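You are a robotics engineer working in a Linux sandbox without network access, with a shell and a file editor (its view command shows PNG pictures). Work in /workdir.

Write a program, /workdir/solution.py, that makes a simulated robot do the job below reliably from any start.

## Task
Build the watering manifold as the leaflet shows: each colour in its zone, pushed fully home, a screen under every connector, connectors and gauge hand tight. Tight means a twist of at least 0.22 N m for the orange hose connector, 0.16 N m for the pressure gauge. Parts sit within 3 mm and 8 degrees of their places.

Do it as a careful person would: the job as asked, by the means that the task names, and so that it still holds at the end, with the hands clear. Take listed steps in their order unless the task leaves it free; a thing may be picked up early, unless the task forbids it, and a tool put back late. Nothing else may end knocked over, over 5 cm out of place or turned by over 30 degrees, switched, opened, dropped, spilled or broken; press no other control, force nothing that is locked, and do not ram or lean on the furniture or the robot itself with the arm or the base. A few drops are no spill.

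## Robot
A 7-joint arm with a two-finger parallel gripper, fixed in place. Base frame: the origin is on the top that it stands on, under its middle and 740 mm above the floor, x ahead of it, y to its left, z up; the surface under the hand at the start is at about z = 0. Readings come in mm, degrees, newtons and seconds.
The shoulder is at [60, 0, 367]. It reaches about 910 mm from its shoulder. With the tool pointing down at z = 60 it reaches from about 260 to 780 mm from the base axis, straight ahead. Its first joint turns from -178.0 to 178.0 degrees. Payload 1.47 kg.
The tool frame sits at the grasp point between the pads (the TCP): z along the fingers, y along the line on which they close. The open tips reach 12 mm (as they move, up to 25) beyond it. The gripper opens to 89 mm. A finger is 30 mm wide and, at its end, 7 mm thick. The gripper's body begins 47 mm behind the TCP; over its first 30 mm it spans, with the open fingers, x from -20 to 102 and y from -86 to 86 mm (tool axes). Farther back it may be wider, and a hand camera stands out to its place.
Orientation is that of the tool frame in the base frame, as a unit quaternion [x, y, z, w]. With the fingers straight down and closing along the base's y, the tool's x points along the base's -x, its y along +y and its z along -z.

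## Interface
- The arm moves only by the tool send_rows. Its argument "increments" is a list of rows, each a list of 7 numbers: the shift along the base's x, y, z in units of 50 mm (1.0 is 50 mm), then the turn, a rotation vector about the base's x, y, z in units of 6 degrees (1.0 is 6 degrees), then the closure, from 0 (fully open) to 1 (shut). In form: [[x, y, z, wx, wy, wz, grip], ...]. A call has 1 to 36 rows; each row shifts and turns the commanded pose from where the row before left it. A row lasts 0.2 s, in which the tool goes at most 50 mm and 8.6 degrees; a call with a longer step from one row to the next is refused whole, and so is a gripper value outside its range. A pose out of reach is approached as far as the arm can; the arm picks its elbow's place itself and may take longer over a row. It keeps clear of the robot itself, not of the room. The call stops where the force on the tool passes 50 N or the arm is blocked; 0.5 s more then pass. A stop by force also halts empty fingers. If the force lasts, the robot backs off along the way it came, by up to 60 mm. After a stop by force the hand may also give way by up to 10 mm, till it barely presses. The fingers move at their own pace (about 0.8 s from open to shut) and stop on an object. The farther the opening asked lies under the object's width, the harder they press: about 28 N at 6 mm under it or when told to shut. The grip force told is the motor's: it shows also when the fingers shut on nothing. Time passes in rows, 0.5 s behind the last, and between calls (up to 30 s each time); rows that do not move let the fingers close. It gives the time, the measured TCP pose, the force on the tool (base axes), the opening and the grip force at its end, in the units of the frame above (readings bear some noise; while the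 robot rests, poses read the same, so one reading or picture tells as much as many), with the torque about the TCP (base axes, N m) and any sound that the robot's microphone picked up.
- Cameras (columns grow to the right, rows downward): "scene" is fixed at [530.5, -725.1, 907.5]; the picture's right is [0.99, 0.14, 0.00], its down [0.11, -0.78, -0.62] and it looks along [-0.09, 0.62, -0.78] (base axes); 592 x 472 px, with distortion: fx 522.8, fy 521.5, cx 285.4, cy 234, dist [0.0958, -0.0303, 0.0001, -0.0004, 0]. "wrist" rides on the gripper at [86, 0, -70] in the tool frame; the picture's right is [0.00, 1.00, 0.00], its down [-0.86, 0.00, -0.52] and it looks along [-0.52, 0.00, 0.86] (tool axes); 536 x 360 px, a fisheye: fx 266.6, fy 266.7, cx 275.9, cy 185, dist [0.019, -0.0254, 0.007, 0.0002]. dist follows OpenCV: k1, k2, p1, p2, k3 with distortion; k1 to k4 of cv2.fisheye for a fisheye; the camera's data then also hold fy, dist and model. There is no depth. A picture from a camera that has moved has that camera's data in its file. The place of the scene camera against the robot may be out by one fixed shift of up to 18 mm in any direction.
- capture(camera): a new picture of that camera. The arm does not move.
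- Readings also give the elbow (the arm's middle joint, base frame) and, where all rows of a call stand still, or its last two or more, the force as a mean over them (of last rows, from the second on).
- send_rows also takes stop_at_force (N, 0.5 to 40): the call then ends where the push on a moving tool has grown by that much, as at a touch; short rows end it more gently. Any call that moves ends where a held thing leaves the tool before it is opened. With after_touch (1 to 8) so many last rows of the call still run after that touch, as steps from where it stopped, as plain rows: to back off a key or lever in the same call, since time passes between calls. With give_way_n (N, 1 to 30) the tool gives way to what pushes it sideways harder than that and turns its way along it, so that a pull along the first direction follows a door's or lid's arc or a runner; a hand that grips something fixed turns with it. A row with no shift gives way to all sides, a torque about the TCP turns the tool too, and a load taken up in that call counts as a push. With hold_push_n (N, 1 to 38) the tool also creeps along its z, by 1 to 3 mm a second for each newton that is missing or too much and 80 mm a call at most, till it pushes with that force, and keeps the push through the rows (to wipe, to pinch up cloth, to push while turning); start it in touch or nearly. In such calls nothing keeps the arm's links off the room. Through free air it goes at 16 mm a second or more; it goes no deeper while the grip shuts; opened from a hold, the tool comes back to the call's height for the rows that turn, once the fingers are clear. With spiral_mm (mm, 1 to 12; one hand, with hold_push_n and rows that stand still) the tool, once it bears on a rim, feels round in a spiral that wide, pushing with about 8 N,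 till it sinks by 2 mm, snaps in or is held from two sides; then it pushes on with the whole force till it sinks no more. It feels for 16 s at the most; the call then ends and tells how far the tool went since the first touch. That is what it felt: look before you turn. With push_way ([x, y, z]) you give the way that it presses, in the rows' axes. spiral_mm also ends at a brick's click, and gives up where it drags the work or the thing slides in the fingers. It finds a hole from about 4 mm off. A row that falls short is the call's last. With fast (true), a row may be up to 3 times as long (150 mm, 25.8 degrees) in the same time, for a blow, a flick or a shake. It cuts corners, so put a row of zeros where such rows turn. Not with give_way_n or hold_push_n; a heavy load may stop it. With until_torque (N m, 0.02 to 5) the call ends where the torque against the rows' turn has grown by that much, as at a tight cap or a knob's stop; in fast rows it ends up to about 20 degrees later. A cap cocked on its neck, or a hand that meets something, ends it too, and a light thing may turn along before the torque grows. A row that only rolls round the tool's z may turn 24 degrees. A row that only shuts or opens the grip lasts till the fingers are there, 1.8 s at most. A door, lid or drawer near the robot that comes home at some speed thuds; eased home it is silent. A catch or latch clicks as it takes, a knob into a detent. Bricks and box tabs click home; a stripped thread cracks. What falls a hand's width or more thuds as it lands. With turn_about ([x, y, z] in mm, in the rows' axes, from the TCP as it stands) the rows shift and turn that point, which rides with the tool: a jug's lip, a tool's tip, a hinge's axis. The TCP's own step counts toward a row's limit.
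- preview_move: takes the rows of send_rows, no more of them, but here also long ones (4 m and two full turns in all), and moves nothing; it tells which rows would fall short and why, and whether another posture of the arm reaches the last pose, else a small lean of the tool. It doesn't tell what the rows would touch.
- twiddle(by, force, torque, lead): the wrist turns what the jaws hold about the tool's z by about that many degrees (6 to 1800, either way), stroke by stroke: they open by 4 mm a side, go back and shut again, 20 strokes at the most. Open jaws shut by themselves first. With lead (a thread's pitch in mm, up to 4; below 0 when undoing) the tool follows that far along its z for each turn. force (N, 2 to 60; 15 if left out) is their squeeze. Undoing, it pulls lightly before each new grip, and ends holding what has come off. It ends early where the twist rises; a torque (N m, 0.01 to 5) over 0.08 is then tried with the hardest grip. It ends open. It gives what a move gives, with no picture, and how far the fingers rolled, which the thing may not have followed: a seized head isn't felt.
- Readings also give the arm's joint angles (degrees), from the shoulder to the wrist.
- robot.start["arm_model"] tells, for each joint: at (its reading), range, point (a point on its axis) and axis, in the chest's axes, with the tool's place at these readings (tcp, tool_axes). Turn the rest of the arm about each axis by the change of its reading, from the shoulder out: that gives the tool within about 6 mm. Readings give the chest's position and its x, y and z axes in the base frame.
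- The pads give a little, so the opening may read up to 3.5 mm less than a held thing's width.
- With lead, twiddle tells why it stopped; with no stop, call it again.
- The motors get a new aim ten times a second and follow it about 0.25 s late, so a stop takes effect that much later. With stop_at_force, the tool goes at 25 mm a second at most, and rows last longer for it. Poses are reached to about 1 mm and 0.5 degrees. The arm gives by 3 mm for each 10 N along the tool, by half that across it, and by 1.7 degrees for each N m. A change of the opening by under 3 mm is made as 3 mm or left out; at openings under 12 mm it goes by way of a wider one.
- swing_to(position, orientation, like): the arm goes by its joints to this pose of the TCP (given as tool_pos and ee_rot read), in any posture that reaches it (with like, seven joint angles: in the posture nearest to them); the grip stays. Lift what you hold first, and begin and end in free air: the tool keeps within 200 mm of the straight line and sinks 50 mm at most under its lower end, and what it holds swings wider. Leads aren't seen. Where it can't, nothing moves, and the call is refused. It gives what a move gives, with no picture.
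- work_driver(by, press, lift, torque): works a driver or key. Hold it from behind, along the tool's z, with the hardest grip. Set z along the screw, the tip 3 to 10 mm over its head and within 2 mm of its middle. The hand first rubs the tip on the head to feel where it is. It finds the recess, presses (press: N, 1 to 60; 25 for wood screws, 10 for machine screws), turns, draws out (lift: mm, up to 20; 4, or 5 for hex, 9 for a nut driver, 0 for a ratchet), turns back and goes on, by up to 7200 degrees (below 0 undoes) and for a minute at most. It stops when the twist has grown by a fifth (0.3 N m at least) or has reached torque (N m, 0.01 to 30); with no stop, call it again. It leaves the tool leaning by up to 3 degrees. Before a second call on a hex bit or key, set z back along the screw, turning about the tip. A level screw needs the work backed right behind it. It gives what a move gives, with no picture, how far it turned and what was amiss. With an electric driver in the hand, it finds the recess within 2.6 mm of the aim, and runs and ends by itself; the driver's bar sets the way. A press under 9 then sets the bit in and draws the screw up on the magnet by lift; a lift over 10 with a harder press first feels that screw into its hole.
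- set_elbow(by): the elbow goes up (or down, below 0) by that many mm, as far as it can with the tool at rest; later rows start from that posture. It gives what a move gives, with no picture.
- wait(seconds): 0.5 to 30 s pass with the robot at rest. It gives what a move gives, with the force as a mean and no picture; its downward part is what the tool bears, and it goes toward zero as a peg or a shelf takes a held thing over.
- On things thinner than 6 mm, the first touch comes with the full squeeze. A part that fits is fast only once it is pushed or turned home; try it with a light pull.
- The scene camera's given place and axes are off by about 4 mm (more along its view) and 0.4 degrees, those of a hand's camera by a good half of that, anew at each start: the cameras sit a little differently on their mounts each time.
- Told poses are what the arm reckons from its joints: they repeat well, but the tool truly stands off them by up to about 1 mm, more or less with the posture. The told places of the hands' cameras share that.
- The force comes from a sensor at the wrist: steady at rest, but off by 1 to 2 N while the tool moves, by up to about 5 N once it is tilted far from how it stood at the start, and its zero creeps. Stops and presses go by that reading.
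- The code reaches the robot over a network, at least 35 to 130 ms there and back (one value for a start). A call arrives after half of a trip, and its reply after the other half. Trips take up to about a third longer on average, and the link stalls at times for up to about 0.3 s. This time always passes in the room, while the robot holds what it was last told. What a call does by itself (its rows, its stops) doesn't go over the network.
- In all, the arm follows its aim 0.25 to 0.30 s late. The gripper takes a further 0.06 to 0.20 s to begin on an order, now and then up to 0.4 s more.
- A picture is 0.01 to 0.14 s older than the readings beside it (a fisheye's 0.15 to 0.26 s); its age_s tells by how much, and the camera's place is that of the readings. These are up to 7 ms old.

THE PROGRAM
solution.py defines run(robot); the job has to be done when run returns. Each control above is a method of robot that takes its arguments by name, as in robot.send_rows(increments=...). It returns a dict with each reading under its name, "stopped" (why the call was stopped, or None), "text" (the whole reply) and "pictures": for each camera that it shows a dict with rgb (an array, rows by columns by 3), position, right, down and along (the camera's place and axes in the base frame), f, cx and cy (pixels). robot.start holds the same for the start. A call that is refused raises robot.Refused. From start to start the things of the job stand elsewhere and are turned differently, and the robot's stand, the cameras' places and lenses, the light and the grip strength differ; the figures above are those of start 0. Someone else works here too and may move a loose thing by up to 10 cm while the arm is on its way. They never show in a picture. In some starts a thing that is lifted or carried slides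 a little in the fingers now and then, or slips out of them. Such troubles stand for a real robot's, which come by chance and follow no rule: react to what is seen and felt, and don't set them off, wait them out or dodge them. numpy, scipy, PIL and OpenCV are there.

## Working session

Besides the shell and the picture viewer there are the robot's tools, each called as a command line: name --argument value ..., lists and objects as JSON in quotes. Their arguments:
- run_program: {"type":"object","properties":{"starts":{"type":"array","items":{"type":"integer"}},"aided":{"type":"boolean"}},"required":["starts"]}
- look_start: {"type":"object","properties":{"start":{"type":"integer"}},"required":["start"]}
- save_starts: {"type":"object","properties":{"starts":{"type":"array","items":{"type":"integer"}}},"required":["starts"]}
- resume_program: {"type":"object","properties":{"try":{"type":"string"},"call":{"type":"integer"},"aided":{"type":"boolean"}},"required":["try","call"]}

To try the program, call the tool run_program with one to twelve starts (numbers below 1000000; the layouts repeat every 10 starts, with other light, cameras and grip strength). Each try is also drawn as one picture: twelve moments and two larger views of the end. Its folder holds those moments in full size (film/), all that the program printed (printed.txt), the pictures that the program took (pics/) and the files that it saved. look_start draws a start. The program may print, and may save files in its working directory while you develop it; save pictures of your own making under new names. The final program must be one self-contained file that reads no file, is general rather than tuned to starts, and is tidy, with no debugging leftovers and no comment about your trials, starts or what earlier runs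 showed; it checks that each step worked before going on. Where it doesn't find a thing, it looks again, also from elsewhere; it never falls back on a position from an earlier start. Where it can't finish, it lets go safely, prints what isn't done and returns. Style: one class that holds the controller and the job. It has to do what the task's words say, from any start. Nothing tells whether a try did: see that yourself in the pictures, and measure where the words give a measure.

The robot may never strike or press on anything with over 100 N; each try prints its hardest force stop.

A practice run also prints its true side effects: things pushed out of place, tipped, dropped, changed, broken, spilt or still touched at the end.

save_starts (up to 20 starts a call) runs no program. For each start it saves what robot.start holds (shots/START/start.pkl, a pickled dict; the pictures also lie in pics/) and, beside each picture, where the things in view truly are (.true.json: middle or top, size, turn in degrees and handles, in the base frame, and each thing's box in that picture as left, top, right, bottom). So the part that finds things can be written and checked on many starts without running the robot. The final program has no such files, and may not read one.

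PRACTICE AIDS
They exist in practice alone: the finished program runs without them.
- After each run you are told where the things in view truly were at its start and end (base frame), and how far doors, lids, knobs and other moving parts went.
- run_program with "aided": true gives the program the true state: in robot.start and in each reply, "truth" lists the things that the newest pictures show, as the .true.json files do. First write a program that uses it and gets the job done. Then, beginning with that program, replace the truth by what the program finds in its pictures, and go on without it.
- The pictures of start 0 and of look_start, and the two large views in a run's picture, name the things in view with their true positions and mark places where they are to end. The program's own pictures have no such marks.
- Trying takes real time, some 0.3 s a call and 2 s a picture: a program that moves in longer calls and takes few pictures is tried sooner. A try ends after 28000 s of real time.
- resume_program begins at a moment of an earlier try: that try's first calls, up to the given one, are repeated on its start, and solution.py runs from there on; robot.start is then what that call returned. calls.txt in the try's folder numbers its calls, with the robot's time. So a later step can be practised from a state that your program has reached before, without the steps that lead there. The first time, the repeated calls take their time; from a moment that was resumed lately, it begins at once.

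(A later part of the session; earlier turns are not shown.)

run_program --starts '[466,406,6,16,1006,1016,0,10]' --aided true

```text
start 466: the program ran to its end; ended at 222 s after 106 calls; force stops 0; side effects: none; picture: runs/064_start466/film.png
truly, at the start (base frame, mm): filter screen middle [774.0, 96.0, 7.0], turned -157.0 degrees; filter screen middle [515.0, 378.0, 7.0], turned 61.0 degrees; filter screen middle [246.0, 334.0, 7.0], turned -55.0 degrees; white riser middle [409.0, 333.0, 11.0], turned -133.0 degrees; red shut-off valve middle [173.0, -63.0, 15.0], turned -176.0 degrees; orange hose connector middle [685.0, 149.0, 18.0], turned 75.0 degrees; grey riser middle [705.0, 225.0, 11.0], turned 91.0 degrees; blue shut-off valve middle [240.0, 156.0, 14.0], turned 16.0 degrees; orange hose connector middle [718.0, 16.0, 18.0], turned 7.0 degrees; purple riser middle [633.0, 335.0, 11.0], turned 54.0 degrees; green shut-off valve middle [252.0, 49.0, 14.0], turned -8.0 degrees; orange hose connector middle [320.0, 358.0, 18.0], turned 117.0 degrees; pressure gauge middle [403.0, 39.0, 20.0], turned 114.0 degrees; plywood screen holder middle [460.0, 233.0, 11.0], turned 180.0 degrees
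truly, at the end (base frame, mm): filter screen middle [774.0, 96.0, 7.0], turned -157.0 degrees; filter screen middle [515.0, 378.0, 7.0], turned 61.0 degrees; filter screen middle [246.0, 334.0, 7.0], turned -55.0 degrees; white riser middle [409.0, 333.0, 11.0], turned -133.0 degrees; red shut-off valve middle [267.0, 444.0, 16.0], turned 27.0 degrees; orange hose connector middle [685.0, 149.0, 18.0], turned 75.0 degrees; grey riser middle [705.0, 225.0, 11.0], turned 91.0 degrees; blue shut-off valve middle [240.0, 156.0, 14.0], turned 16.0 degrees; orange hose connector middle [718.0, 16.0, 18.0], turned 7.0 degrees; purple riser middle [633.0, 335.0, 11.0], turned 54.0 degrees; green shut-off valve middle [252.0, 49.0, 14.0], turned -8.0 degrees; orange hose connector middle [320.0, 358.0, 18.0], turned 117.0 degrees; pressure gauge middle [403.0, 39.0, 20.0], turned 114.0 degrees; plywood screen holder middle [460.0, 233.0, 11.0], turned 180.0 degrees; unfolded red t-shirt middle [-118.0, 383.0, 26.0], its own corners (two of the hem, then the upper outer ends) [[-141.0, 438.0, 6.0], [-94.0, 413.0, 2.0], [-152.0, 374.0, 1.0], [28.0, 385.0, 7.0]], the middle of its top edge [-80.0, 344.0, 2.0], 20% lying open
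84 Setback: the fingers shut to 44 mm on the red valve, not to 39 mm
101 got red valve
calls 106 clock 222.5 cpu 100

start 406: the program ran to its end; ended at 106 s after 75 calls; force stops 0; side effects: none; picture: runs/064_start406/film.png
truly, at the start (base frame, mm): filter screen middle [774.0, 96.0, 7.0], turned -157.0 degrees; filter screen middle [515.0, 378.0, 7.0], turned 61.0 degrees; filter screen middle [246.0, 334.0, 7.0], turned -55.0 degrees; white riser middle [409.0, 333.0, 11.0], turned -133.0 degrees; red shut-off valve middle [173.0, -63.0, 15.0], turned -176.0 degrees; orange hose connector middle [685.0, 149.0, 18.0], turned 75.0 degrees; grey riser middle [705.0, 225.0, 11.0], turned 91.0 degrees; blue shut-off valve middle [240.0, 156.0, 14.0], turned 16.0 degrees; orange hose connector middle [718.0, 16.0, 18.0], turned 7.0 degrees; purple riser middle [633.0, 335.0, 11.0], turned 54.0 degrees; green shut-off valve middle [252.0, 49.0, 14.0], turned -8.0 degrees; orange hose connector middle [320.0, 358.0, 18.0], turned 117.0 degrees; pressure gauge middle [403.0, 39.0, 20.0], turned 114.0 degrees; plywood screen holder middle [460.0, 233.0, 11.0], turned 180.0 degrees
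truly, at the end (base frame, mm): filter screen middle [774.0, 96.0, 7.0], turned -157.0 degrees; filter screen middle [515.0, 378.0, 7.0], turned 61.0 degrees; filter screen middle [246.0, 334.0, 7.0], turned -55.0 degrees; white riser middle [409.0, 333.0, 11.0], turned -133.0 degrees; red shut-off valve middle [173.0, -63.0, 15.0], turned -176.0 degrees; orange hose connector middle [685.0, 149.0, 18.0], turned 75.0 degrees; grey riser middle [705.0, 225.0, 11.0], turned 91.0 degrees; blue shut-off valve middle [240.0, 156.0, 14.0], turned 16.0 degrees; orange hose connector middle [718.0, 16.0, 18.0], turned 7.0 degrees; purple riser middle [633.0, 335.0, 11.0], turned 54.0 degrees; green shut-off valve middle [252.0, 49.0, 14.0], turned -8.0 degrees; orange hose connector middle [320.0, 358.0, 18.0], turned 117.0 degrees; pressure gauge middle [403.0, 39.0, 20.0], turned 114.0 degrees; manifold leaflet middle [460.0, -112.0, 131.0], turned 179.0 degrees; plywood screen holder middle [460.0, 233.0, 11.0], turned 180.0 degrees
42 Setback: the arm cannot get there
45 Setback: the arm cannot get there
48 Setback: the arm cannot get there
51 Setback: the arm cannot get there
54 Setback: the arm cannot get there
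57 Setback: the arm cannot get there
60 Setback: the arm cannot get there
63 Setback: the arm cannot get there
66 Setback: the arm cannot get there
69 Setback: the arm cannot get there
72 Setback: the arm cannot get there
75 Setback: the arm cannot get there
Traceback (most recent call last):
  File "solution.py", line 1764, in run
    try: b.build()
         ~~~~~~~^^
  File "solution.py", line 1680, in _build
    self.persist(self.fetch, part.kind, seats)
    ~~~~~~~~~~~~^^^^^^^^^^^^^^^^^^^^^^^^^^^^^^
  File "solution.py", line 1625, in persist
    raise Setback("it has gone wrong too often")
<run_path>.Setback: it has gone wrong too often

calls 75 clock 105.4 cpu 48

start 6: the program ran to its end; ended at 275 s after 122 calls; force stops 0; side effects: none; picture: runs/064_start6/film.png
truly, at the start (base frame, mm): filter screen middle [774.0, 96.0, 7.0], turned -157.0 degrees; filter screen middle [515.0, 378.0, 7.0], turned 61.0 degrees; filter screen middle [246.0, 334.0, 7.0], turned -55.0 degrees; white riser middle [409.0, 333.0, 11.0], turned -133.0 degrees; red shut-off valve middle [173.0, -63.0, 15.0], turned -176.0 degrees; orange hose connector middle [685.0, 149.0, 18.0], turned 75.0 degrees; grey riser middle [705.0, 225.0, 11.0], turned 91.0 degrees; blue shut-off valve middle [240.0, 156.0, 14.0], turned 16.0 degrees; orange hose connector middle [718.0, 16.0, 18.0], turned 7.0 degrees; purple riser middle [633.0, 335.0, 11.0], turned 54.0 degrees; green shut-off valve middle [252.0, 49.0, 14.0], turned -8.0 degrees; orange hose connector middle [320.0, 358.0, 18.0], turned 117.0 degrees; pressure gauge middle [403.0, 39.0, 20.0], turned 114.0 degrees; manifold leaflet middle [460.0, -112.0, 131.0], turned 179.0 degrees
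truly, at the end (base frame, mm): filter screen middle [774.0, 96.0, 7.0], turned -157.0 degrees; filter screen middle [515.0, 378.0, 7.0], turned 61.0 degrees; filter screen middle [246.0, 334.0, 7.0], turned -55.0 degrees; white riser middle [409.0, 333.0, 11.0], turned -133.0 degrees; red shut-off valve middle [268.0, 444.0, 14.0], turned 28.0 degrees; orange hose connector middle [685.0, 149.0, 18.0], turned 75.0 degrees; grey riser middle [705.0, 225.0, 11.0], turned 91.0 degrees; blue shut-off valve middle [240.0, 156.0, 14.0], turned 16.0 degrees; orange hose connector middle [718.0, 16.0, 18.0], turned 7.0 degrees; purple riser middle [633.0, 335.0, 11.0], turned 54.0 degrees; green shut-off valve middle [252.0, 49.0, 14.0], turned -8.0 degrees; orange hose connector middle [320.0, 358.0, 18.0], turned 117.0 degrees; pressure gauge middle [403.0, 39.0, 20.0], turned 114.0 degrees; plywood screen holder middle [460.0, 233.0, 11.0], turned 180.0 degrees; unfolded red t-shirt middle [-118.0, 383.0, 26.0], its own corners (two of the hem, then the upper outer ends) [[-141.0, 438.0, 6.0], [-94.0, 413.0, 2.0], [-152.0, 374.0, 1.0], [28.0, 385.0, 7.0]], the middle of its top edge [-80.0, 344.0, 2.0], 20% lying open
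61 Setback: the fingers shut to 0 mm on the red valve, not to 26 mm
117 got red valve
calls 122 clock 275.5 cpu 127

start 16: the program ran to its end; ended at 107 s after 77 calls; force stops 0; side effects: none; picture: runs/064_start16/film.png
truly, at the start (base frame, mm): filter screen middle [774.0, 96.0, 7.0], turned -157.0 degrees; filter screen middle [515.0, 378.0, 7.0], turned 61.0 degrees; filter screen middle [246.0, 334.0, 7.0], turned -55.0 degrees; white riser middle [409.0, 333.0, 11.0], turned -133.0 degrees; red shut-off valve middle [173.0, -63.0, 15.0], turned -176.0 degrees; orange hose connector middle [685.0, 149.0, 18.0], turned 75.0 degrees; grey riser middle [705.0, 225.0, 11.0], turned 91.0 degrees; blue shut-off valve middle [240.0, 156.0, 14.0], turned 16.0 degrees; orange hose connector middle [718.0, 16.0, 18.0], turned 7.0 degrees; purple riser middle [633.0, 335.0, 11.0], turned 54.0 degrees; green shut-off valve middle [252.0, 49.0, 14.0], turned -8.0 degrees; orange hose connector middle [320.0, 358.0, 18.0], turned 117.0 degrees; pressure gauge middle [403.0, 39.0, 20.0], turned 114.0 degrees; manifold leaflet middle [460.0, -112.0, 131.0], turned 179.0 degrees; plywood screen holder middle [460.0, 233.0, 11.0], turned 180.0 degrees
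truly, at the end (base frame, mm): filter screen middle [774.0, 96.0, 7.0], turned -157.0 degrees; filter screen middle [515.0, 378.0, 7.0], turned 61.0 degrees; filter screen middle [246.0, 334.0, 7.0], turned -55.0 degrees; white riser middle [409.0, 333.0, 11.0], turned -133.0 degrees; red shut-off valve middle [173.0, -63.0, 15.0], turned -176.0 degrees; orange hose connector middle [685.0, 149.0, 18.0], turned 75.0 degrees; grey riser middle [705.0, 225.0, 11.0], turned 91.0 degrees; blue shut-off valve middle [240.0, 156.0, 14.0], turned 16.0 degrees; orange hose connector middle [718.0, 16.0, 18.0], turned 7.0 degrees; purple riser middle [633.0, 335.0, 11.0], turned 54.0 degrees; green shut-off valve middle [252.0, 49.0, 14.0], turned -8.0 degrees; orange hose connector middle [320.0, 358.0, 18.0], turned 117.0 degrees; pressure gauge middle [403.0, 39.0, 20.0], turned 114.0 degrees; manifold leaflet middle [460.0, -112.0, 131.0], turned 179.0 degrees; plywood screen holder middle [460.0, 233.0, 11.0], turned 180.0 degrees
44 Setback: the arm cannot get there
47 Setback: the arm cannot get there
50 Setback: the arm cannot get there
53 Setback: the arm cannot get there
56 Setback: the arm cannot get there
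59 Setback: the arm cannot get there
62 Setback: the arm cannot get there
65 Setback: the arm cannot get there
68 Setback: the arm cannot get there
71 Setback: the arm cannot get there
74 Setback: the arm cannot get there
77 Setback: the arm cannot get there
Traceback (most recent call last):
  File "solution.py", line 1764, in run
    try: b.build()
         ~~~~~~~^^
  File "solution.py", line 1680, in _build
    self.persist(self.fetch, part.kind, seats)
    ~~~~~~~~~~~~^^^^^^^^^^^^^^^^^^^^^^^^^^^^^^
  File "solution.py", line 1625, in persist
    raise Setback("it has gone wrong too often")
<run_path>.Setback: it has gone wrong too often

calls 77 clock 106.6 cpu 45

start 1006: the program ran to its end; ended at 231 s after 117 calls; force stops 0; side effects: none; picture: runs/064_start1006/film.png
truly, at the start (base frame, mm): filter screen middle [774.0, 96.0, 7.0], turned -157.0 degrees; filter screen middle [515.0, 378.0, 7.0], turned 61.0 degrees; filter screen middle [246.0, 334.0, 7.0], turned -55.0 degrees; white riser middle [409.0, 333.0, 11.0], turned -133.0 degrees; red shut-off valve middle [173.0, -63.0, 15.0], turned -176.0 degrees; orange hose connector middle [685.0, 149.0, 18.0], turned 75.0 degrees; grey riser middle [705.0, 225.0, 11.0], turned 91.0 degrees; blue shut-off valve middle [240.0, 156.0, 14.0], turned 16.0 degrees; orange hose connector middle [718.0, 16.0, 18.0], turned 7.0 degrees; purple riser middle [633.0, 335.0, 11.0], turned 54.0 degrees; green shut-off valve middle [252.0, 49.0, 14.0], turned -8.0 degrees; orange hose connector middle [320.0, 358.0, 18.0], turned 117.0 degrees; pressure gauge middle [403.0, 39.0, 20.0], turned 114.0 degrees; manifold leaflet middle [460.0, -112.0, 131.0], turned 179.0 degrees
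truly, at the end (base frame, mm): filter screen middle [774.0, 96.0, 7.0], turned -157.0 degrees; filter screen middle [515.0, 378.0, 7.0], turned 61.0 degrees; filter screen middle [246.0, 334.0, 7.0], turned -55.0 degrees; white riser middle [409.0, 333.0, 11.0], turned -133.0 degrees; red shut-off valve middle [265.0, 445.0, 14.0], turned 27.0 degrees; orange hose connector middle [685.0, 149.0, 18.0], turned 75.0 degrees; grey riser middle [705.0, 225.0, 11.0], turned 91.0 degrees; blue shut-off valve middle [240.0, 156.0, 14.0], turned 16.0 degrees; orange hose connector middle [718.0, 16.0, 18.0], turned 7.0 degrees; purple riser middle [633.0, 335.0, 11.0], turned 54.0 degrees; green shut-off valve middle [252.0, 49.0, 14.0], turned -8.0 degrees; orange hose connector middle [320.0, 358.0, 18.0], turned 117.0 degrees; pressure gauge middle [403.0, 39.0, 20.0], turned 114.0 degrees; plywood screen holder middle [460.0, 233.0, 11.0], turned 180.0 degrees; unfolded red t-shirt middle [-118.0, 383.0, 26.0], its own corners (two of the hem, then the upper outer ends) [[-141.0, 438.0, 6.0], [-94.0, 413.0, 2.0], [-152.0, 374.0, 1.0], [28.0, 385.0, 7.0]], the middle of its top edge [-80.0, 344.0, 2.0], 20% lying open
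57 Setback: the fingers shut to 0 mm on the red valve, not to 26 mm
112 got red valve
calls 117 clock 230.8 cpu 83

start 1016: the program ran to its end; ended at 113 s after 78 calls; force stops 0; side effects: none; picture: runs/064_start1016/film.png
truly, at the start (base frame, mm): filter screen middle [774.0, 96.0, 7.0], turned -157.0 degrees; filter screen middle [515.0, 378.0, 7.0], turned 61.0 degrees; filter screen middle [246.0, 334.0, 7.0], turned -55.0 degrees; white riser middle [409.0, 333.0, 11.0], turned -133.0 degrees; red shut-off valve middle [173.0, -63.0, 15.0], turned -176.0 degrees; orange hose connector middle [685.0, 149.0, 18.0], turned 75.0 degrees; grey riser middle [705.0, 225.0, 11.0], turned 91.0 degrees; blue shut-off valve middle [240.0, 156.0, 14.0], turned 16.0 degrees; orange hose connector middle [718.0, 16.0, 18.0], turned 7.0 degrees; purple riser middle [633.0, 335.0, 11.0], turned 54.0 degrees; green shut-off valve middle [252.0, 49.0, 14.0], turned -8.0 degrees; orange hose connector middle [320.0, 358.0, 18.0], turned 117.0 degrees; pressure gauge middle [403.0, 39.0, 20.0], turned 114.0 degrees; plywood screen holder middle [460.0, 233.0, 11.0], turned 180.0 degrees
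truly, at the end (base frame, mm): filter screen middle [774.0, 96.0, 7.0], turned -157.0 degrees; filter screen middle [515.0, 378.0, 7.0], turned 61.0 degrees; filter screen middle [246.0, 334.0, 7.0], turned -55.0 degrees; white riser middle [409.0, 333.0, 11.0], turned -133.0 degrees; red shut-off valve middle [173.0, -63.0, 15.0], turned -176.0 degrees; orange hose connector middle [685.0, 149.0, 18.0], turned 75.0 degrees; grey riser middle [705.0, 225.0, 11.0], turned 91.0 degrees; blue shut-off valve middle [240.0, 156.0, 14.0], turned 16.0 degrees; orange hose connector middle [718.0, 16.0, 18.0], turned 7.0 degrees; purple riser middle [633.0, 335.0, 11.0], turned 54.0 degrees; green shut-off valve middle [252.0, 49.0, 14.0], turned -8.0 degrees; orange hose connector middle [320.0, 358.0, 18.0], turned 117.0 degrees; pressure gauge middle [403.0, 39.0, 20.0], turned 114.0 degrees; manifold leaflet middle [460.0, -112.0, 131.0], turned 179.0 degrees; plywood screen holder middle [460.0, 233.0, 11.0], turned 180.0 degrees
44 Setback: the arm cannot get there
47 Setback: the arm cannot get there
50 Setback: the arm cannot get there
53 Setback: the arm cannot get there
56 Setback: the arm cannot get there
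59 Setback: the arm cannot get there
63 Setback: the arm cannot get there
66 Setback: the arm cannot get there
69 Setback: the arm cannot get there
72 Setback: the arm cannot get there
75 Setback: the arm cannot get there
78 Setback: the arm cannot get there
Traceback (most recent call last):
  File "solution.py", line 1764, in run
    try: b.build()
         ~~~~~~~^^
  File "solution.py", line 1680, in _build
    self.persist(self.fetch, part.kind, seats)
    ~~~~~~~~~~~~^^^^^^^^^^^^^^^^^^^^^^^^^^^^^^
  File "solution.py", line 1625, in persist
    raise Setback("it has gone wrong too often")
<run_path>.Setback: it has gone wrong too often

calls 78 clock 113.0 cpu 47

start 0: the program ran to its end; ended at 175 s after 91 calls; force stops 0; side effects: none; picture: runs/064_start0/film.png
truly, at the start (base frame, mm): filter screen middle [271.0, -112.0, 9.0], turned -98.0 degrees; filter screen middle [426.0, 260.0, 9.0], turned -134.0 degrees; filter screen middle [524.0, -161.0, 8.0], turned -78.0 degrees; white riser middle [481.0, 110.0, 13.0], turned 27.0 degrees; red shut-off valve middle [469.0, -308.0, 16.0], turned 68.0 degrees; orange hose connector middle [349.0, 134.0, 20.0], turned 77.0 degrees; grey riser middle [439.0, -69.0, 13.0], turned 34.0 degrees; blue shut-off valve middle [698.0, -292.0, 16.0], turned 153.0 degrees; orange hose connector middle [491.0, 249.0, 20.0], turned 44.0 degrees; purple riser middle [648.0, -52.0, 13.0], turned 22.0 degrees; green shut-off valve middle [725.0, -144.0, 19.0], turned -105.0 degrees; orange hose connector middle [874.0, -121.0, 20.0], turned 150.0 degrees; pressure gauge middle [617.0, -225.0, 22.0], turned -131.0 degrees; white stem plug middle [353.0, 282.0, 7.0], turned 135.0 degrees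; blue stem plug middle [349.0, 342.0, 7.0], turned 135.0 degrees; yellow stem plug middle [356.0, 222.0, 7.0], turned 135.0 degrees
truly, at the end (base frame, mm): filter screen middle [426.0, 260.0, 9.0], turned -134.0 degrees; filter screen middle [524.0, -161.0, 8.0], turned -78.0 degrees; white riser middle [481.0, 110.0, 13.0], turned 27.0 degrees; red shut-off valve middle [469.0, -308.0, 16.0], turned 68.0 degrees; orange hose connector middle [349.0, 134.0, 20.0], turned 77.0 degrees; grey riser middle [439.0, -69.0, 13.0], turned 34.0 degrees; blue shut-off valve middle [698.0, -292.0, 16.0], turned 153.0 degrees; orange hose connector middle [491.0, 249.0, 20.0], turned 44.0 degrees; purple riser middle [648.0, -52.0, 13.0], turned 22.0 degrees; green shut-off valve middle [725.0, -144.0, 19.0], turned -105.0 degrees; orange hose connector middle [351.0, -342.0, 20.0], turned -166.0 degrees; pressure gauge middle [617.0, -225.0, 22.0], turned -131.0 degrees; plywood screen holder middle [465.0, -158.0, 13.0], turned -45.0 degrees; yellow stem plug middle [205.0, 71.0, 7.0], turned 135.0 degrees
86 got connector
calls 91 clock 175.3 cpu 71

start 10: the program ran to its end; ended at 178 s after 92 calls; force stops 0; side effects: none; picture: runs/064_start10/film.png
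truly, at the start (base frame, mm): filter screen middle [271.0, -112.0, 9.0], turned -98.0 degrees; filter screen middle [426.0, 260.0, 9.0], turned -134.0 degrees; filter screen middle [524.0, -161.0, 8.0], turned -78.0 degrees; white riser middle [481.0, 110.0, 13.0], turned 27.0 degrees; red shut-off valve middle [469.0, -308.0, 16.0], turned 68.0 degrees; orange hose connector middle [349.0, 134.0, 20.0], turned 77.0 degrees; grey riser middle [439.0, -69.0, 13.0], turned 34.0 degrees; blue shut-off valve middle [698.0, -292.0, 16.0], turned 153.0 degrees; orange hose connector middle [491.0, 249.0, 20.0], turned 44.0 degrees; purple riser middle [648.0, -52.0, 13.0], turned 22.0 degrees; green shut-off valve middle [725.0, -144.0, 19.0], turned -105.0 degrees; orange hose connector middle [874.0, -121.0, 20.0], turned 150.0 degrees; pressure gauge middle [617.0, -225.0, 22.0], turned -131.0 degrees; yellow stem plug middle [356.0, 222.0, 7.0], turned 135.0 degrees; white stem plug middle [353.0, 282.0, 7.0], turned 135.0 degrees; blue stem plug middle [349.0, 342.0, 7.0], turned 135.0 degrees
truly, at the end (base frame, mm): filter screen middle [271.0, -112.0, 9.0], turned -98.0 degrees; filter screen middle [426.0, 260.0, 9.0], turned -134.0 degrees; filter screen middle [524.0, -161.0, 8.0], turned -78.0 degrees; white riser middle [481.0, 110.0, 13.0], turned 27.0 degrees; red shut-off valve middle [469.0, -308.0, 16.0], turned 68.0 degrees; orange hose connector middle [349.0, 134.0, 20.0], turned 77.0 degrees; grey riser middle [439.0, -69.0, 13.0], turned 34.0 degrees; blue shut-off valve middle [698.0, -292.0, 16.0], turned 153.0 degrees; orange hose connector middle [491.0, 249.0, 20.0], turned 44.0 degrees; purple riser middle [648.0, -52.0, 13.0], turned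 22.0 degrees; green shut-off valve middle [725.0, -144.0, 19.0], turned -105.0 degrees; orange hose connector middle [351.0, -341.0, 20.0], turned -171.0 degrees; pressure gauge middle [617.0, -225.0, 22.0], turned -131.0 degrees; plywood screen holder middle [465.0, -158.0, 13.0], turned -45.0 degrees; yellow stem plug middle [205.0, 71.0, 7.0], turned 135.0 degrees
87 got connector
calls 92 clock 178.2 cpu 72
```

```bash
cd /workdir && wc -l src/*.py && cat src/40_find.py src/45_survey.py
```

```text
   81 src/00_head.py
   40 src/05_const.py
   18 src/08_init.py
  130 src/10_arm.py
  249 src/20_move.py
  113 src/25_shapes.py
  227 src/30_see.py
   97 src/40_find.py
  153 src/45_survey.py
  276 src/50_hold.py
  216 src/60_fit.py
   73 src/70_job.py
 1673 total
    # ---------------------------------------------------------------- finding the manifold

    def aim_camera(self, point, distance, unlike=(), rolled=None, slants=(8, 22, 36, 50)):
        """Takes the camera to where it sees a point, if it can from another side than the views unlike."""
        slant, around, roll = grid(slants, np.arange(0, 360, 45), np.arange(0, 360, 30))
        sides = shift(*point) @ turn(Z, around) @ turn(Y, slant)
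        cameras = sides @ turn(Z, roll - around) @ shift(z=distance) @ turn(X, 170)
        tools, sights = cameras @ inverse(self.camera), cameras[:, :3, 3] - point
        solids = self.solids()
        blocked = self.distance(point + unit(sights)[:, None] * np.arange(55, distance, 10)[:, None], 0, solids) < 15
        costs = (slant / 30) ** 2 + (angle(tools[:, :3, 2], -Z) / 45) ** 2 + 6 * blocked
        for view in unlike:
            costs += np.maximum(0, 35 - angle(sights, view.pose[:3, 3] - point)) / 5
        if rolled is not None:
            costs += np.abs(wrap(roll - rolled)) / 20
        room = self.hand_room(tools, self.riding(), solids)
        costs += np.maximum(0, 50 - room) / 15
        self.go(tools[:, None], np.where((room > 25) & (self.spare_reach(tools) > 8), costs, np.inf))
        return self.look()

    def pattern(self, marks):
        """A thing known only by some spots on it and around it: (x, y, z, colour, weight)."""
        return SimpleNamespace(points=np.array([m[:3] for m in marks], float), normals=np.tile(Z, (len(marks), 1)),
                               colours=np.array([self.COLOURS.index(m[3]) for m in marks]),
                               areas=np.array([m[4] for m in marks]), profiles=[], middle=np.zeros(3))

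    def spot_manifold(self, views):
        """Looks for the row of labels in front of the white pipe: how well it is seen, and its frame."""
        marks = [(x + 23 + dx, self.LABEL_Y + dy, self.LABEL_Z, colour, 1.2)
                 for x, colour in zip(self.PORTS, self.VALVES) for dx in (-2, 2) for dy in (-3, 3)]
        marks += [(x + dx, self.LABEL_Y + dy, self.LABEL_Z, "wood", 0.5)
                  for x in self.PORTS for dx in (-40, 40) for dy in (-6, 6)]
        marks += [(x, y, 0, "wood", 0.5) for x in range(-160, 161, 40) for y in (-65, -80)]
        marks += [(x, y, 45, "white", 0.6) for x in range(-170, 171, 20) for y in (-8, 4)]
        shape = self.pattern(marks)
        poses = [shift(*place) @ turn(Z, np.arange(0, 360, 3)) @ shift(-x - 23, -self.LABEL_Y, -self.LABEL_Z)
                 for x, colour in zip(self.PORTS, self.VALVES)
                 for place in self.peaks(views, [self.COLOURS.index(colour)], shift(z=self.LABEL_Z), 900, 8, 25)]
        if not poses:
            return 0.0, None
        pose = self.search(shape, np.vstack(poses), views, lambda pose: np.diag([3, 3, 0, 0, 0, 1.5]))
        shown, area = self.cover(shape, pose[None], views)
        return shown[0] / (area[0] + 5), pose

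    def find_manifold(self):
        """First roughly, from the scene camera or with the hand turned about; then from close by."""
        for _ in range(8):
            views = [self.view(self.robot.capture(camera="scene")["pictures"]["scene"]), self.look()]
            seen, pose = max((self.spot_manifold([view]) for view in views), key=lambda found: found[0])
            if seen > 0.4:
                self.manifold = pose
                seen, pose = self.spot_manifold([self.aim_camera(apply(pose, (0, -50, 0)), 360)])
                if seen > 0.4:
                    self.manifold = pose
                    return
            self.manifold = None
            self.glide(self.aim @ turn(Z, self.random.uniform(-120, 120) / 2 - self.joints[6] / 2) @ shift(z=-15))
        raise Setback("the manifold is not to be seen")

    def calibrate(self, views):
        """Fits the manifold's place and the camera's seat on the hand to the labels' edges in all views."""
        rim = [(x + dx, dy, 1, 0) for x in self.PORTS for dx in range(-25, 14, 4) for dy in (-10.1, 10.1)]
        rim += [(x, dy, 0, 1) for x in (*np.subtract(self.PORTS, 30.2), self.PORTS[3] + 30.2) for dy in range(-6, 7, 2)]
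        points = np.array([(x, self.LABEL_Y + dy, self.LABEL_Z) for x, dy, _, _ in rim])
        directions = np.array([(ax, ay, 0) for _, _, ax, ay in rim], float)
        colours = np.full(len(points), self.COLOURS.index("wood"))
        warmth = np.array([[1], [0], [-1]], np.float32)
        rough, x = self.manifold, np.zeros(10)

        def pixels_of(x):
            self.mount = moved(np.eye(4), np.zeros(3), x[:6] * [2, 2, 2, 0.3, 0.3, 0.3])
            self.manifold = moved(rough, rough[:3, 3], np.r_[x[6:9] * [10, 10, 3], 0, 0, 3 * x[9]])
            for view in views:
                view.pose = view.told @ self.mount
            return np.vstack([self.project(view, apply(self.manifold, points)) for view in views])

        for reach in (7, 6, 5, 4, 3, 2, 1.5):
            pixels_of(x)
            placed = apply(self.manifold, points), directions @ self.manifold[:3, :3].T
            edges = [self.edges(view, *placed, colours, reach, warmth) for view in views]
            x = self.adjust(pixels_of, edges, x, reach / 3)
        found, across, weight = (np.concatenate(column) for column in zip(*edges))
        error = np.abs(((pixels_of(x) - found) * across).sum(1))
        if (weight * (error < 1.5)).sum() < 250:
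            raise Setback("the labels are not seen well enough")

    def measure_leaflet(self, views):
        """Finds the foot of the leaflet, which stands behind the manifold, by its white margin against the table."""
        face = turn(X, -self.LEAFLET_LEAN)
        marks = [(*apply(face, (x, 0, z)), "white", 1) for x in (-207, -204, 204, 207) for z in range(5, 60, 6)]
        marks += [(x, y, 0, "wood", 1) for x in (-217, -213, 213, 217) for y in range(0, 16, 3)]
        marks += [mark for x in range(-200, 201, 20)
                  for mark in ((*apply(face, (x, 0, 3)), "white", 1), (x, -3, 0, "wood", 1))]
        x, y, turned = grid(np.arange(-60, 61, 5), np.arange(110, 160, 4), np.arange(-5, 5.1, 1))
        self.leaflet = self.search(self.pattern(marks), self.manifold @ shift(x, y) @ turn(Z, turned), views,
                                   lambda pose: np.diag([3, 3, 0, 0, 0, 0.7]))

    def survey(self):
        """Measures the manifold from four sides, with the hand turned four ways, and finds the parts."""
        self.find_manifold()
        views = []
        for x, rolled in ((-60, 0), (60, 90), (60, 180), (-60, 270)):
            views.append(self.aim_camera(apply(self.manifold, (x, self.LABEL_Y, 15)), 210, views, rolled))
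        views += [self.aim_camera(apply(self.manifold, (x, y, 0)), 330) for x, y in self.BENCH]
        views = [self.hide(view, bench=False) for view in views]
        self.manifold = self.spot_manifold(views)[1]
        self.calibrate(views)
        self.measure_leaflet(views)
        self.discover([self.hide(view) for view in views])

    # ---------------------------------------------------------------- finding the parts

    def middle(self, part):
        return apply(part.pose, self.shapes[part.kind].middle)

    def ground(self, place):
        """The point under a place on the table, the holder or the board."""
        x, y, _ = apply(inverse(self.manifold), place)
        height = 15 if abs(x) < 190 and abs(y) < 50 else 6 if abs(x) < 135 and abs(y + 120) < 25 else 0
        return apply(self.manifold, (x, y, height))

    def best_views(self, place, views):
        """The up to three views that show a place best."""
        around = place + np.stack(grid((-20, 0, 20), (-20, 0, 20), (0,)), 1)
        worth = np.array([np.mean(~view.hidden[self.cells(view, self.project(view, around))]) ** 2
                          / np.linalg.norm(view.pose[:3, 3] - place) for view in views])
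        return [views[k] for k in np.argsort(-worth)[:3] if worth[k] >= 0.35 * worth.max()]

    def freedoms(self, pose, level):
        """The ways in which a resting thing's pose is uncertain, by how much; with level, those along the table."""
        ways = [[*4 * X, 0, 0, 0], [*4 * Y, 0, 0, 0], [0, 0, 0, *8 * Z], [0, 0, 0, *12 * pose[:3, 2]]]
        return np.array(ways if level else ways + [[*1.5 * Z, 0, 0, 0], [0, 0, 0, *2 * X], [0, 0, 0, *2 * Y]])

    def identify(self, kind, place, views):
        """The part of a kind, resting in any way near a place, that suits the views best in its colours and
        its edges; None if there is none."""
        shape, guesses = self.shapes[kind], []
        for tilt in shape.tilts:
            for roll in shape.rolls if tilt % 180 else (0,):
                headings = np.arange(0, 360, 20) if tilt % 180 or len(shape.rolls) > 1 else np.zeros(1)
                poses = shift(*self.ground(place)) @ turn(Z, headings) @ self.rest(shape, tilt, roll)
                pose = self.search(shape, poses, views, lambda pose: self.freedoms(pose, True))
                guesses.append((self.likeness(shape, pose, views), pose))
        parts = []
        for likeness, pose in sorted(guesses, key=lambda guess: -guess[0])[:4]:
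            if likeness > 0.15:
                pose = self.polish(shape, pose, views)
                outlined = np.mean([self.on_edges(shape, pose[None], view) for view in views])
                score = self.likeness(shape, pose, views) + outlined
                if score > 0.72:
                    parts.append(SimpleNamespace(kind=kind, pose=pose, score=score, tries=0))
        return max(parts, key=lambda part: part.score, default=None)

    def polish(self, shape, pose, views):
        """Fits a resting thing to the edges in the views; its height and tilt too, if it does not rest flat."""
        pose, propped = (self.refine(shape, pose, views, self.freedoms(pose, level)) for level in (True, False))
        if angle(pose[:3, 2], propped[:3, 2]) > 7 or abs(apply(propped - pose, shape.middle)[2]) > 4:
            pose = propped
        rolls = np.arange(-45, 46, 3)
        lows = np.array([self.lowest(shape, pose @ turn(Z, roll)) for roll in rolls]) - self.manifold[2, 3]
        return pose @ turn(Z, rolls[np.argmin(np.abs(rolls) - 9 * np.minimum(lows + 1, 0))])  # no handle in the table

    def wanted(self, kind):
        """How many parts of a kind are neither fitted, nor held, nor known to lie somewhere."""
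        known = self.loose + self.fitted + [self.held] * (self.held is not None)
        return (3 if kind in ("screen", "connector") else 1) - sum(part.kind == kind for part in known)

    def discover(self, views):
        """Looks in the views for the parts that are missing."""
        def free(kind, place):
            taken = [solid for part in self.loose for solid in self.part_solids(part.kind, part.pose)]
            return self.distance(place[None, None], 0, taken)[0] > 0.5 * self.shapes[kind].radius

        candidates = []
        for kind, shape in self.shapes.items():
            if self.wanted(kind):
                level = self.manifold @ shift(-40, -60, shape.height)
                colours = [shape.colour] + [self.COLOURS.index("white")] * (kind == "gauge")
                places = [place for place in self.peaks(views, colours, level, 430, 2 * shape.radius, 15)
                          if free(kind, place)]
                candidates += [self.identify(kind, place, self.best_views(place, views))
                               for place in places[:4 + self.wanted(kind)]]
        for part in sorted(filter(None, candidates), key=lambda part: -part.score):
            if self.wanted(part.kind) and free(part.kind, self.middle(part)):
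                self.loose.append(part)

    def gone(self, part, view):
        """Whether a view shows a part's place well, but not the part."""
        shape = self.shapes[part.kind]
        shown, area = self.cover(shape, part.pose[None], [view])
        near = np.linalg.norm(view.pose[:3, 3] - self.middle(part)) < 300
        close_by = shift(*grid((0, -1, 1), (0, -1, 1))) @ part.pose
        return (near and area[0] > shape.areas[shape.colours == shape.colour].sum() / 9 and shown[0] < 0.25 * area[0]
                and self.on_edges(shape, close_by, view).max() < 0.45)

    def forget(self, part):
        self.loose = [other for other in self.loose if other is not part]
        self.fitted = [other for other in self.fitted if other is not part]

    def update(self, view):
        """Follows the loose parts that have been moved; one that is not seen again keeps its old place."""
        gone = [part for part in self.loose if self.gone(part, view)]
        for part in gone:
            self.forget(part)
        if gone:
            self.discover([view])
        for part in gone:
            if self.wanted(part.kind):
                self.loose.append(part)
        return view

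    def hunt(self, kind, near):
        """Looks for a missing part: about where it was last, then all over the bench, each time from new sides."""
        spots = [(*apply(inverse(self.manifold), near)[:2], 300)] * 2
        spots += [(x, y, 320) for x, y in self.BENCH]
        spots += [(x, y, 230) for x in (-300, -150, 0, 150, 260) for y in (90, -90, -280)]
        views = []
        for x, y, distance in spots:
            try:
                views.append(self.hide(self.aim_camera(apply(self.manifold, (x, y, 0)), distance, views[-1:])))
            except Setback:
                continue
            self.discover(views[-1:])
            if any(part.kind == kind for part in self.loose):
                return
        raise Setback(f"the {kind} is nowhere to be seen")

    def examine(self, kind):
        """Measures a loose part of a kind from two sides."""
        place = self.pose[:3, 3]
        for _ in range(6):
            if not any(part.kind == kind for part in self.loose):
                self.hunt(kind, place)
            part = min((part for part in self.loose if part.kind == kind),
                       key=lambda part: abs((inverse(self.manifold) @ part.pose)[1, 3] - 30) + 200 * part.tries)
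            place, views = self.middle(part), []
            for distance in (200, 180):
                views.append(self.hide(self.aim_camera(place, distance, views)))
                if self.gone(part, views[-1]):
                    break
            else:
                found = self.identify(kind, place, views)
                if found and found.score > 0.85 and not any(self.gone(found, view) for view in views):
                    part.pose = found.pose
                    self.update(views[-1])
                    return part
            self.forget(part)
            self.discover(views[-1:])
        raise Setback(f"the {kind} cannot be made out")
```

```bash
cd /workdir && cat src/00_head.py src/05_const.py src/08_init.py src/10_arm.py
```

```text
"""Builds the three-zone watering manifold: gauge and risers, valves, screens, connectors.

Lengths are in mm and angles in degrees. A pose is a 4 x 4 matrix in the base frame.
A part's own z axis runs from its lower end to its upper end, as it is to be fitted;
a valve's x axis points to its handle. The manifold's frame lies on the table under
its middle: x from zone 1 to the gauge, y away from the labels, z up.
"""
from functools import partial
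from types import SimpleNamespace

import cv2
import numpy as np
from scipy.optimize import least_squares
from scipy.sparse.csgraph import dijkstra
from scipy.spatial.transform import Rotation

X, Y, Z = np.eye(3)


def unit(v):
    v = np.asarray(v, float)
    return v / np.maximum(np.linalg.norm(v, axis=-1, keepdims=True), 1e-9)


def shift(x=0.0, y=0.0, z=0.0):
    """The pose of a shift; arrays give arrays of poses, here and below."""
    place = np.stack(np.broadcast_arrays(x, y, z), -1)
    pose = np.zeros(place.shape[:-1] + (4, 4)) + np.eye(4)
    pose[..., :3, 3] = place
    return pose


def turn(axis, degrees=1.0):
    spin = np.asarray(axis, float) * np.asarray(degrees, float)[..., None]
    pose = np.zeros(spin.shape[:-1] + (4, 4)) + np.eye(4)
    pose[..., :3, :3] = Rotation.from_rotvec(spin.reshape(-1, 3), degrees=True).as_matrix().reshape(spin.shape + (3,))
    return pose


def moved(pose, centre, twists):
    """A pose after shifts, and turns about a centre, given as (..., 6)."""
    twists = np.asarray(twists, float)
    return shift(*np.moveaxis(centre + twists[..., :3], -1, 0)) @ turn(twists[..., 3:]) @ shift(*-centre) @ pose


def apply(pose, points):
    points = np.asarray(points, float)
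    origin = pose[..., :3, 3] if points.ndim == 1 else pose[..., None, :3, 3]
    return points @ np.swapaxes(pose[..., :3, :3], -1, -2) + origin


def inverse(pose):
    return np.linalg.inv(pose)


def angle(a, b):
    return np.degrees(np.arccos(np.clip(np.sum(unit(a) * unit(b), axis=-1), -1, 1)))


def heading(v):
    return np.degrees(np.arctan2(v[1], v[0]))


def wrap(degrees):
    return (degrees + 180) % 360 - 180


def grid(*ranges):
    """All combinations of the values, as one flat array for each range."""
    return [a.ravel() for a in np.meshgrid(*ranges, indexing="ij")]


def hand(place, azimuth, lean=0.0):
    """Tool pose at a place: fingers down, or leaning to point along the azimuth, the camera behind them."""
    return shift(*place) @ turn(Z, azimuth) @ turn(Y, 180 - np.asarray(lean))


class Setback(Exception):
    """A step did not work out; it may be tried again."""


class Builder:
    """The controller and the job."""

    FULL_GAP = 88.8
    # Balls that enclose the arm's links with all joints at zero: link, centre from the chest, radius.
    ARM_BALLS = [(1, 60, 0, -90, 60), (1, 60, 0, -10, 62),
                 (2, 60, 70, 10, 65), (2, 60, 65, 100, 65), (2, 60, 30, 180, 70), (3, 80, 5, 260, 65),
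                 (4, 112, 20, 293, 60), (4, 112, -70, 293, 62), (4, 45, -70, 365, 65), (4, 35, 0, 385, 58),
                 (4, 35, 0, 445, 54), (5, 35, -5, 495, 52), (5, 35, -60, 565, 42), (5, 35, -48, 635, 52),
                 (5, 35, 15, 635, 52), (6, -41, 0, 632, 52), (6, -41, 0, 685, 46)]
    # The same for the gripper's body and its camera, in the tool frame.
    HAND_BALLS = [(0, 0, -170, 46), (0, -12, -135, 41), (0, 12, -135, 41), (2, -22, -100, 37), (2, 22, -100, 37),
                  (4, -32, -66, 26), (4, 0, -66, 26), (4, 32, -66, 26), (-36, 0, -88, 24), (-36, 0, -104, 24),
                  (92, 0, -76, 24), (66, 0, -96, 13), (48, 0, -110, 13)]

    PORTS = (-120, -40, 40, 120)  # x of the three zones and of the gauge's port
    RIM = 72.0  # height of their mouths
    LABEL_Y, LABEL_Z = -36.0, 15.2
    LEAFLET_LEAN = 26.8
    BENCH = ((-240, 50), (-240, -200), (0, -210), (210, -200), (210, 50), (0, 60))  # spots to look at
    RISERS = {"white": 62, "grey": 76, "purple": 90}  # with their lengths, in the order of the zones
    # How far each part goes into what is under it: when home, while in the fingers, and at the least
    # before it is let go or turned; and the push that takes it that far.
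    FITS = {"riser": SimpleNamespace(home=19, held=17, least=10, push=9),
            "valve": SimpleNamespace(home=19, held=15, least=7, push=13),
            "screen": SimpleNamespace(home=15.8, held=8, least=4, push=9),
            "connector": SimpleNamespace(home=12.7, held=10, least=2, push=9),
            "gauge": SimpleNamespace(home=10.5, held=8, least=0.2, push=9)}
    # The parts that are screwed on: the twist that counts as tight, the most turns that it can take to seat them,
    # and the push aside that keeps what is under them from turning along.
    THREADS = {"gauge": SimpleNamespace(tight=0.16, turns=7, aside=0),
               "connector": SimpleNamespace(tight=0.22, turns=4, aside=17)}
    VALVES = ("red", "blue", "green")
    # Strong colours: hue, its tolerance and least strength, in the plane of log(R/G) and log(B/G).
    HUES = {"red": (-10, 22, 0.4), "orange": (-53, 16, 0.52), "green": (-144, 30, 0.28),
            "blue": (132, 25, 0.33), "purple": (57, 28, 0.22)}
    COLOURS = (*HUES, "white", "grey", "pale", "black", "dark", "wood", None)
    # Lightness and two contrasts of colour, from R, G and B.
    CHANNELS = np.array([[0.2, 0.2, 0.2], [1, -1, 0], [0.5, 0.5, -1]], np.float32).T

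    def __init__(self, robot):
        self.robot, self.random = robot, np.random.default_rng(0)
        self.learn_arm()
        self.learn_shapes()
        self.loose, self.fitted = [], []
        self.held = self.in_hand = self.width = None  # the part in the fingers, its pose in the tool frame, its width
        self.retreat = None  # where the hand draws back to, while it is among things
        self.tops = {}  # for risers that have been tried the wrong way up: where their upper ends point
        self.misses = []  # poses of the tool at which a grasp failed
        self.trail = []  # the postures that the arm has last swung to
        self.dead_ends = []  # postures to which no way was found
        self.heard = ""
        self.note(robot.start)
        self.aim, self.closure = self.pose.copy(), float(np.clip(1 - self.gap / self.FULL_GAP, 0, 1))
        self.camera = inverse(self.pose) @ self.view(robot.start["pictures"]["wrist"]).told
        self.mount = np.eye(4)  # how the hand's camera truly sits, against its told place
        self.manifold = self.leaflet = None

    # ---------------------------------------------------------------- the arm's geometry

    def learn_arm(self):
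        """Takes the joints' axes, and the tool's pose, back to where all joints read zero."""
        model = self.robot.start["arm_model"]
        chest = shift(*self.robot.start["chest position"])
        points, axes = apply(chest, model["point"]), unit(model["axis"])
        tool = shift(*apply(chest, model["tcp"]))
        tool[:3, :3] = Rotation.from_matrix(np.array(model["tool_axes"]).T).as_matrix()
        for j in range(6, -1, -1):
            undo = shift(*points[j]) @ turn(axes[j], -model["at"][j]) @ shift(*-points[j])
            points[j:], axes[j:], tool = apply(undo, points[j:]), axes[j:] @ undo[:3, :3].T, undo @ tool
        self.joint_points, self.joint_axes, self.tool_at_zero = points, axes, tool
        self.low, self.high = np.array(model["range"], float).T
        self.low[5] = max(self.low[5], -62)  # with the wrist bent back farther, a swing may end in another posture
        balls = np.array(self.ARM_BALLS, float)
        self.ball_link, self.ball_radius = balls[:, 0].astype(int) - 1, balls[:, 4]
        self.ball_centre = apply(chest, balls[:, 1:4])

    def links(self, joints):
        """For postures (n, 7): how each link has moved (n, 7, 4, 4), and the tool's poses."""
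        a = np.radians(joints)[:, :, None, None]
        cross = np.cross(np.eye(3), self.joint_axes[:, None, :])
        moves = np.zeros((len(joints), 7, 4, 4))
        moves[..., :3, :3] = np.eye(3) + np.sin(a) * cross + (1 - np.cos(a)) * (cross @ cross)
        moves[..., :3, 3] = self.joint_points - (moves[..., :3, :3] @ self.joint_points[..., None])[..., 0]
        moves[..., 3, 3] = 1
        for j in range(1, 7):
            moves[:, j] = moves[:, j - 1] @ moves[:, j]
        return moves, moves[:, 6] @ self.tool_at_zero

    def jacobian(self, moves, tools):
        """The tool's shift (in units of 300 mm) and turn for a turn of each joint."""
        axes = (moves[..., :3, :3] @ self.joint_axes[..., None])[..., 0]
        points = (moves[..., :3, :3] @ self.joint_points[..., None])[..., 0] + moves[..., :3, 3]
        return np.concatenate([np.cross(axes, tools[:, None, :3, 3] - points) / 300, axes], 2).transpose(0, 2, 1)

    def solve(self, poses, seeds, steps=40, settle=True):
        """Postures near the seeds that reach the poses, and which of them do."""
        joints = np.array(seeds, float)
        middle, half = (self.low + self.high) / 2, (self.high - self.low) / 2
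        for step in range(steps + 1):
            moves, tools = self.links(joints)
            spin = Rotation.from_matrix(poses[:, :3, :3] @ tools[:, :3, :3].transpose(0, 2, 1)).as_rotvec()
            error = np.hstack([(poses[:, :3, 3] - tools[:, :3, 3]) / 300, spin])
            if step == steps:
                return joints, np.abs(error).max(1) < 1e-3
            jac = self.jacobian(moves, tools)
            drift = -0.25 * ((joints - middle) / half) ** 7 * (settle and step < steps - 6)
            error = error / np.maximum(1, 2 * np.linalg.norm(error, axis=1, keepdims=True))
            wanted = error[..., None] - jac @ drift[..., None]
            change = jac.transpose(0, 2, 1) @ np.linalg.solve(jac @ jac.transpose(0, 2, 1) + 1e-3 * np.eye(6), wanted)
            change = np.degrees(change[..., 0] + drift)
            change /= np.maximum(1, np.abs(change).max(1, keepdims=True) / 30)
            joints = np.clip(joints + change, self.low + 2, self.high - 2)

    def spare_reach(self, tools):
        """How much longer the arm is than it has to be for each pose of the tool."""
        shoulder, elbow, wrist = self.joint_points[[1, 3, 5]]
        aside, _, behind = apply(inverse(self.tool_at_zero), wrist)
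        x, y, z = np.moveaxis(((shoulder - tools[..., None, :3, 3]) @ tools[..., :3, :3])[..., 0, :], -1, 0)
        length = np.linalg.norm(elbow - shoulder) + np.linalg.norm(wrist - elbow)
        return length - np.hypot(np.hypot(x, y) - abs(aside), z - behind)

    @staticmethod
    def tip(gap):
        """How far the fingertips reach beyond the TCP at an opening."""
        return np.sqrt(55 ** 2 - (gap / 2 - 9) ** 2) - 29.9

    def finger_balls(self, gap):
        """Balls that fill the two fingers and their knuckles, in the tool frame."""
        tip, side = self.tip(gap), gap / 2
        balls = [(x, side + r, tip - back, r) for back, r in ((3.5, 3.5), (11, 4), (20, 4.5), (30, 5.5))
                 for x in np.linspace(r - 15, 15 - r, 4)]
        balls += [(x, side + out, tip - 1, 1) for x in (-14, 14) for out in (1, 6)]
        balls += [(x, side + out, tip - back, 11) for out, back in ((14, 44), (27, 60)) for x in (-5, 5)]
        balls += [(0, (side + 61) / 2 + 8, (tip - 152) / 2, 16)]
        balls = np.array(balls, float)
        return np.vstack([balls, balls * [1, -1, 1, 1]])

    @staticmethod
    def solid(pose, half, radius=0.0):
        """A box about a pose, widened by a radius around its z axis: so also a cylinder."""
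        return np.r_[inverse(pose)[:3].ravel(), half, radius]

    @staticmethod
    def distance(centres, radii, solids, most=60.0):
        """Least distance, up to a most, of sets of balls (n, m, 3) from the solids, for each set."""
        def gaps(points, solid):
            place = solid[:12].reshape(3, 4)
            out = np.abs(place[:, :3] @ points + place[:, 3:]) - solid[12:15, None]
            wide = np.hypot(np.maximum(out[0], 0), np.maximum(out[1], 0)) + np.minimum(np.maximum(out[0], out[1]), 0)
            wide -= solid[15]
            return np.hypot(np.maximum(wide, 0), np.maximum(out[2], 0)) + np.minimum(np.maximum(wide, out[2]), 0)

        centres, nearest = centres.astype(np.float32), np.full(len(centres), most)
        middles = centres.mean(1)
        spans = (np.linalg.norm(centres - middles[:, None], axis=2) + radii).max(1)
        for solid in np.asarray(solids, np.float32):
            near = gaps(middles.T, solid) - spans < nearest
            if near.any():
                apart = gaps(centres[near].reshape(-1, 3).T, solid).reshape(near.sum(), -1) - radii
                nearest[near] = np.minimum(nearest[near], apart.min(1))
        return nearest

    def hand_room(self, poses, balls, solids, most=60.0):
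        """Least distance from the solids of balls that ride with the tool, at each pose."""
        groups = np.sign(balls[:, 1]) * (balls[:, 3] < 12) * (1 + (balls[:, 3] > 6))
        rooms = [self.distance(apply(poses.reshape(-1, 4, 4), group[:, :3]), group[:, 3], solids, most)
                 for group in (balls[groups == k] for k in np.unique(groups))]
        return np.min(rooms, 0).reshape(poses.shape[:-2])

    def arm_balls(self, joints):
        """The centres of the arm's balls, and the tool's pose, in each posture."""
        moves, tools = self.links(joints)
        moves = moves[:, self.ball_link]
        return (moves[..., :3, :3] @ self.ball_centre[..., None])[..., 0] + moves[..., :3, 3], tools

    def arm_room(self, joints, solids):
        """Least distance of the arm from the solids and from itself, in each posture."""
        arm, tools = self.arm_balls(joints)
        room = self.distance(arm[:, 3:], self.ball_radius[3:], solids)
        body = np.array(self.HAND_BALLS + [(0, -50, -30, 30), (0, 50, -30, 30)], float)
        centres = apply(tools, body[:, :3])
        for far, radii, near in ((centres, body[:, 3], slice(0, 12)),
                                 (arm[:, 12:], self.ball_radius[12:], slice(0, 5))):
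            apart = np.linalg.norm(far[:, :, None] - arm[:, None, near], axis=3)
            room = np.minimum(room, (apart - radii[:, None] - self.ball_radius[near]).min((1, 2)) + 10)
        return room
```

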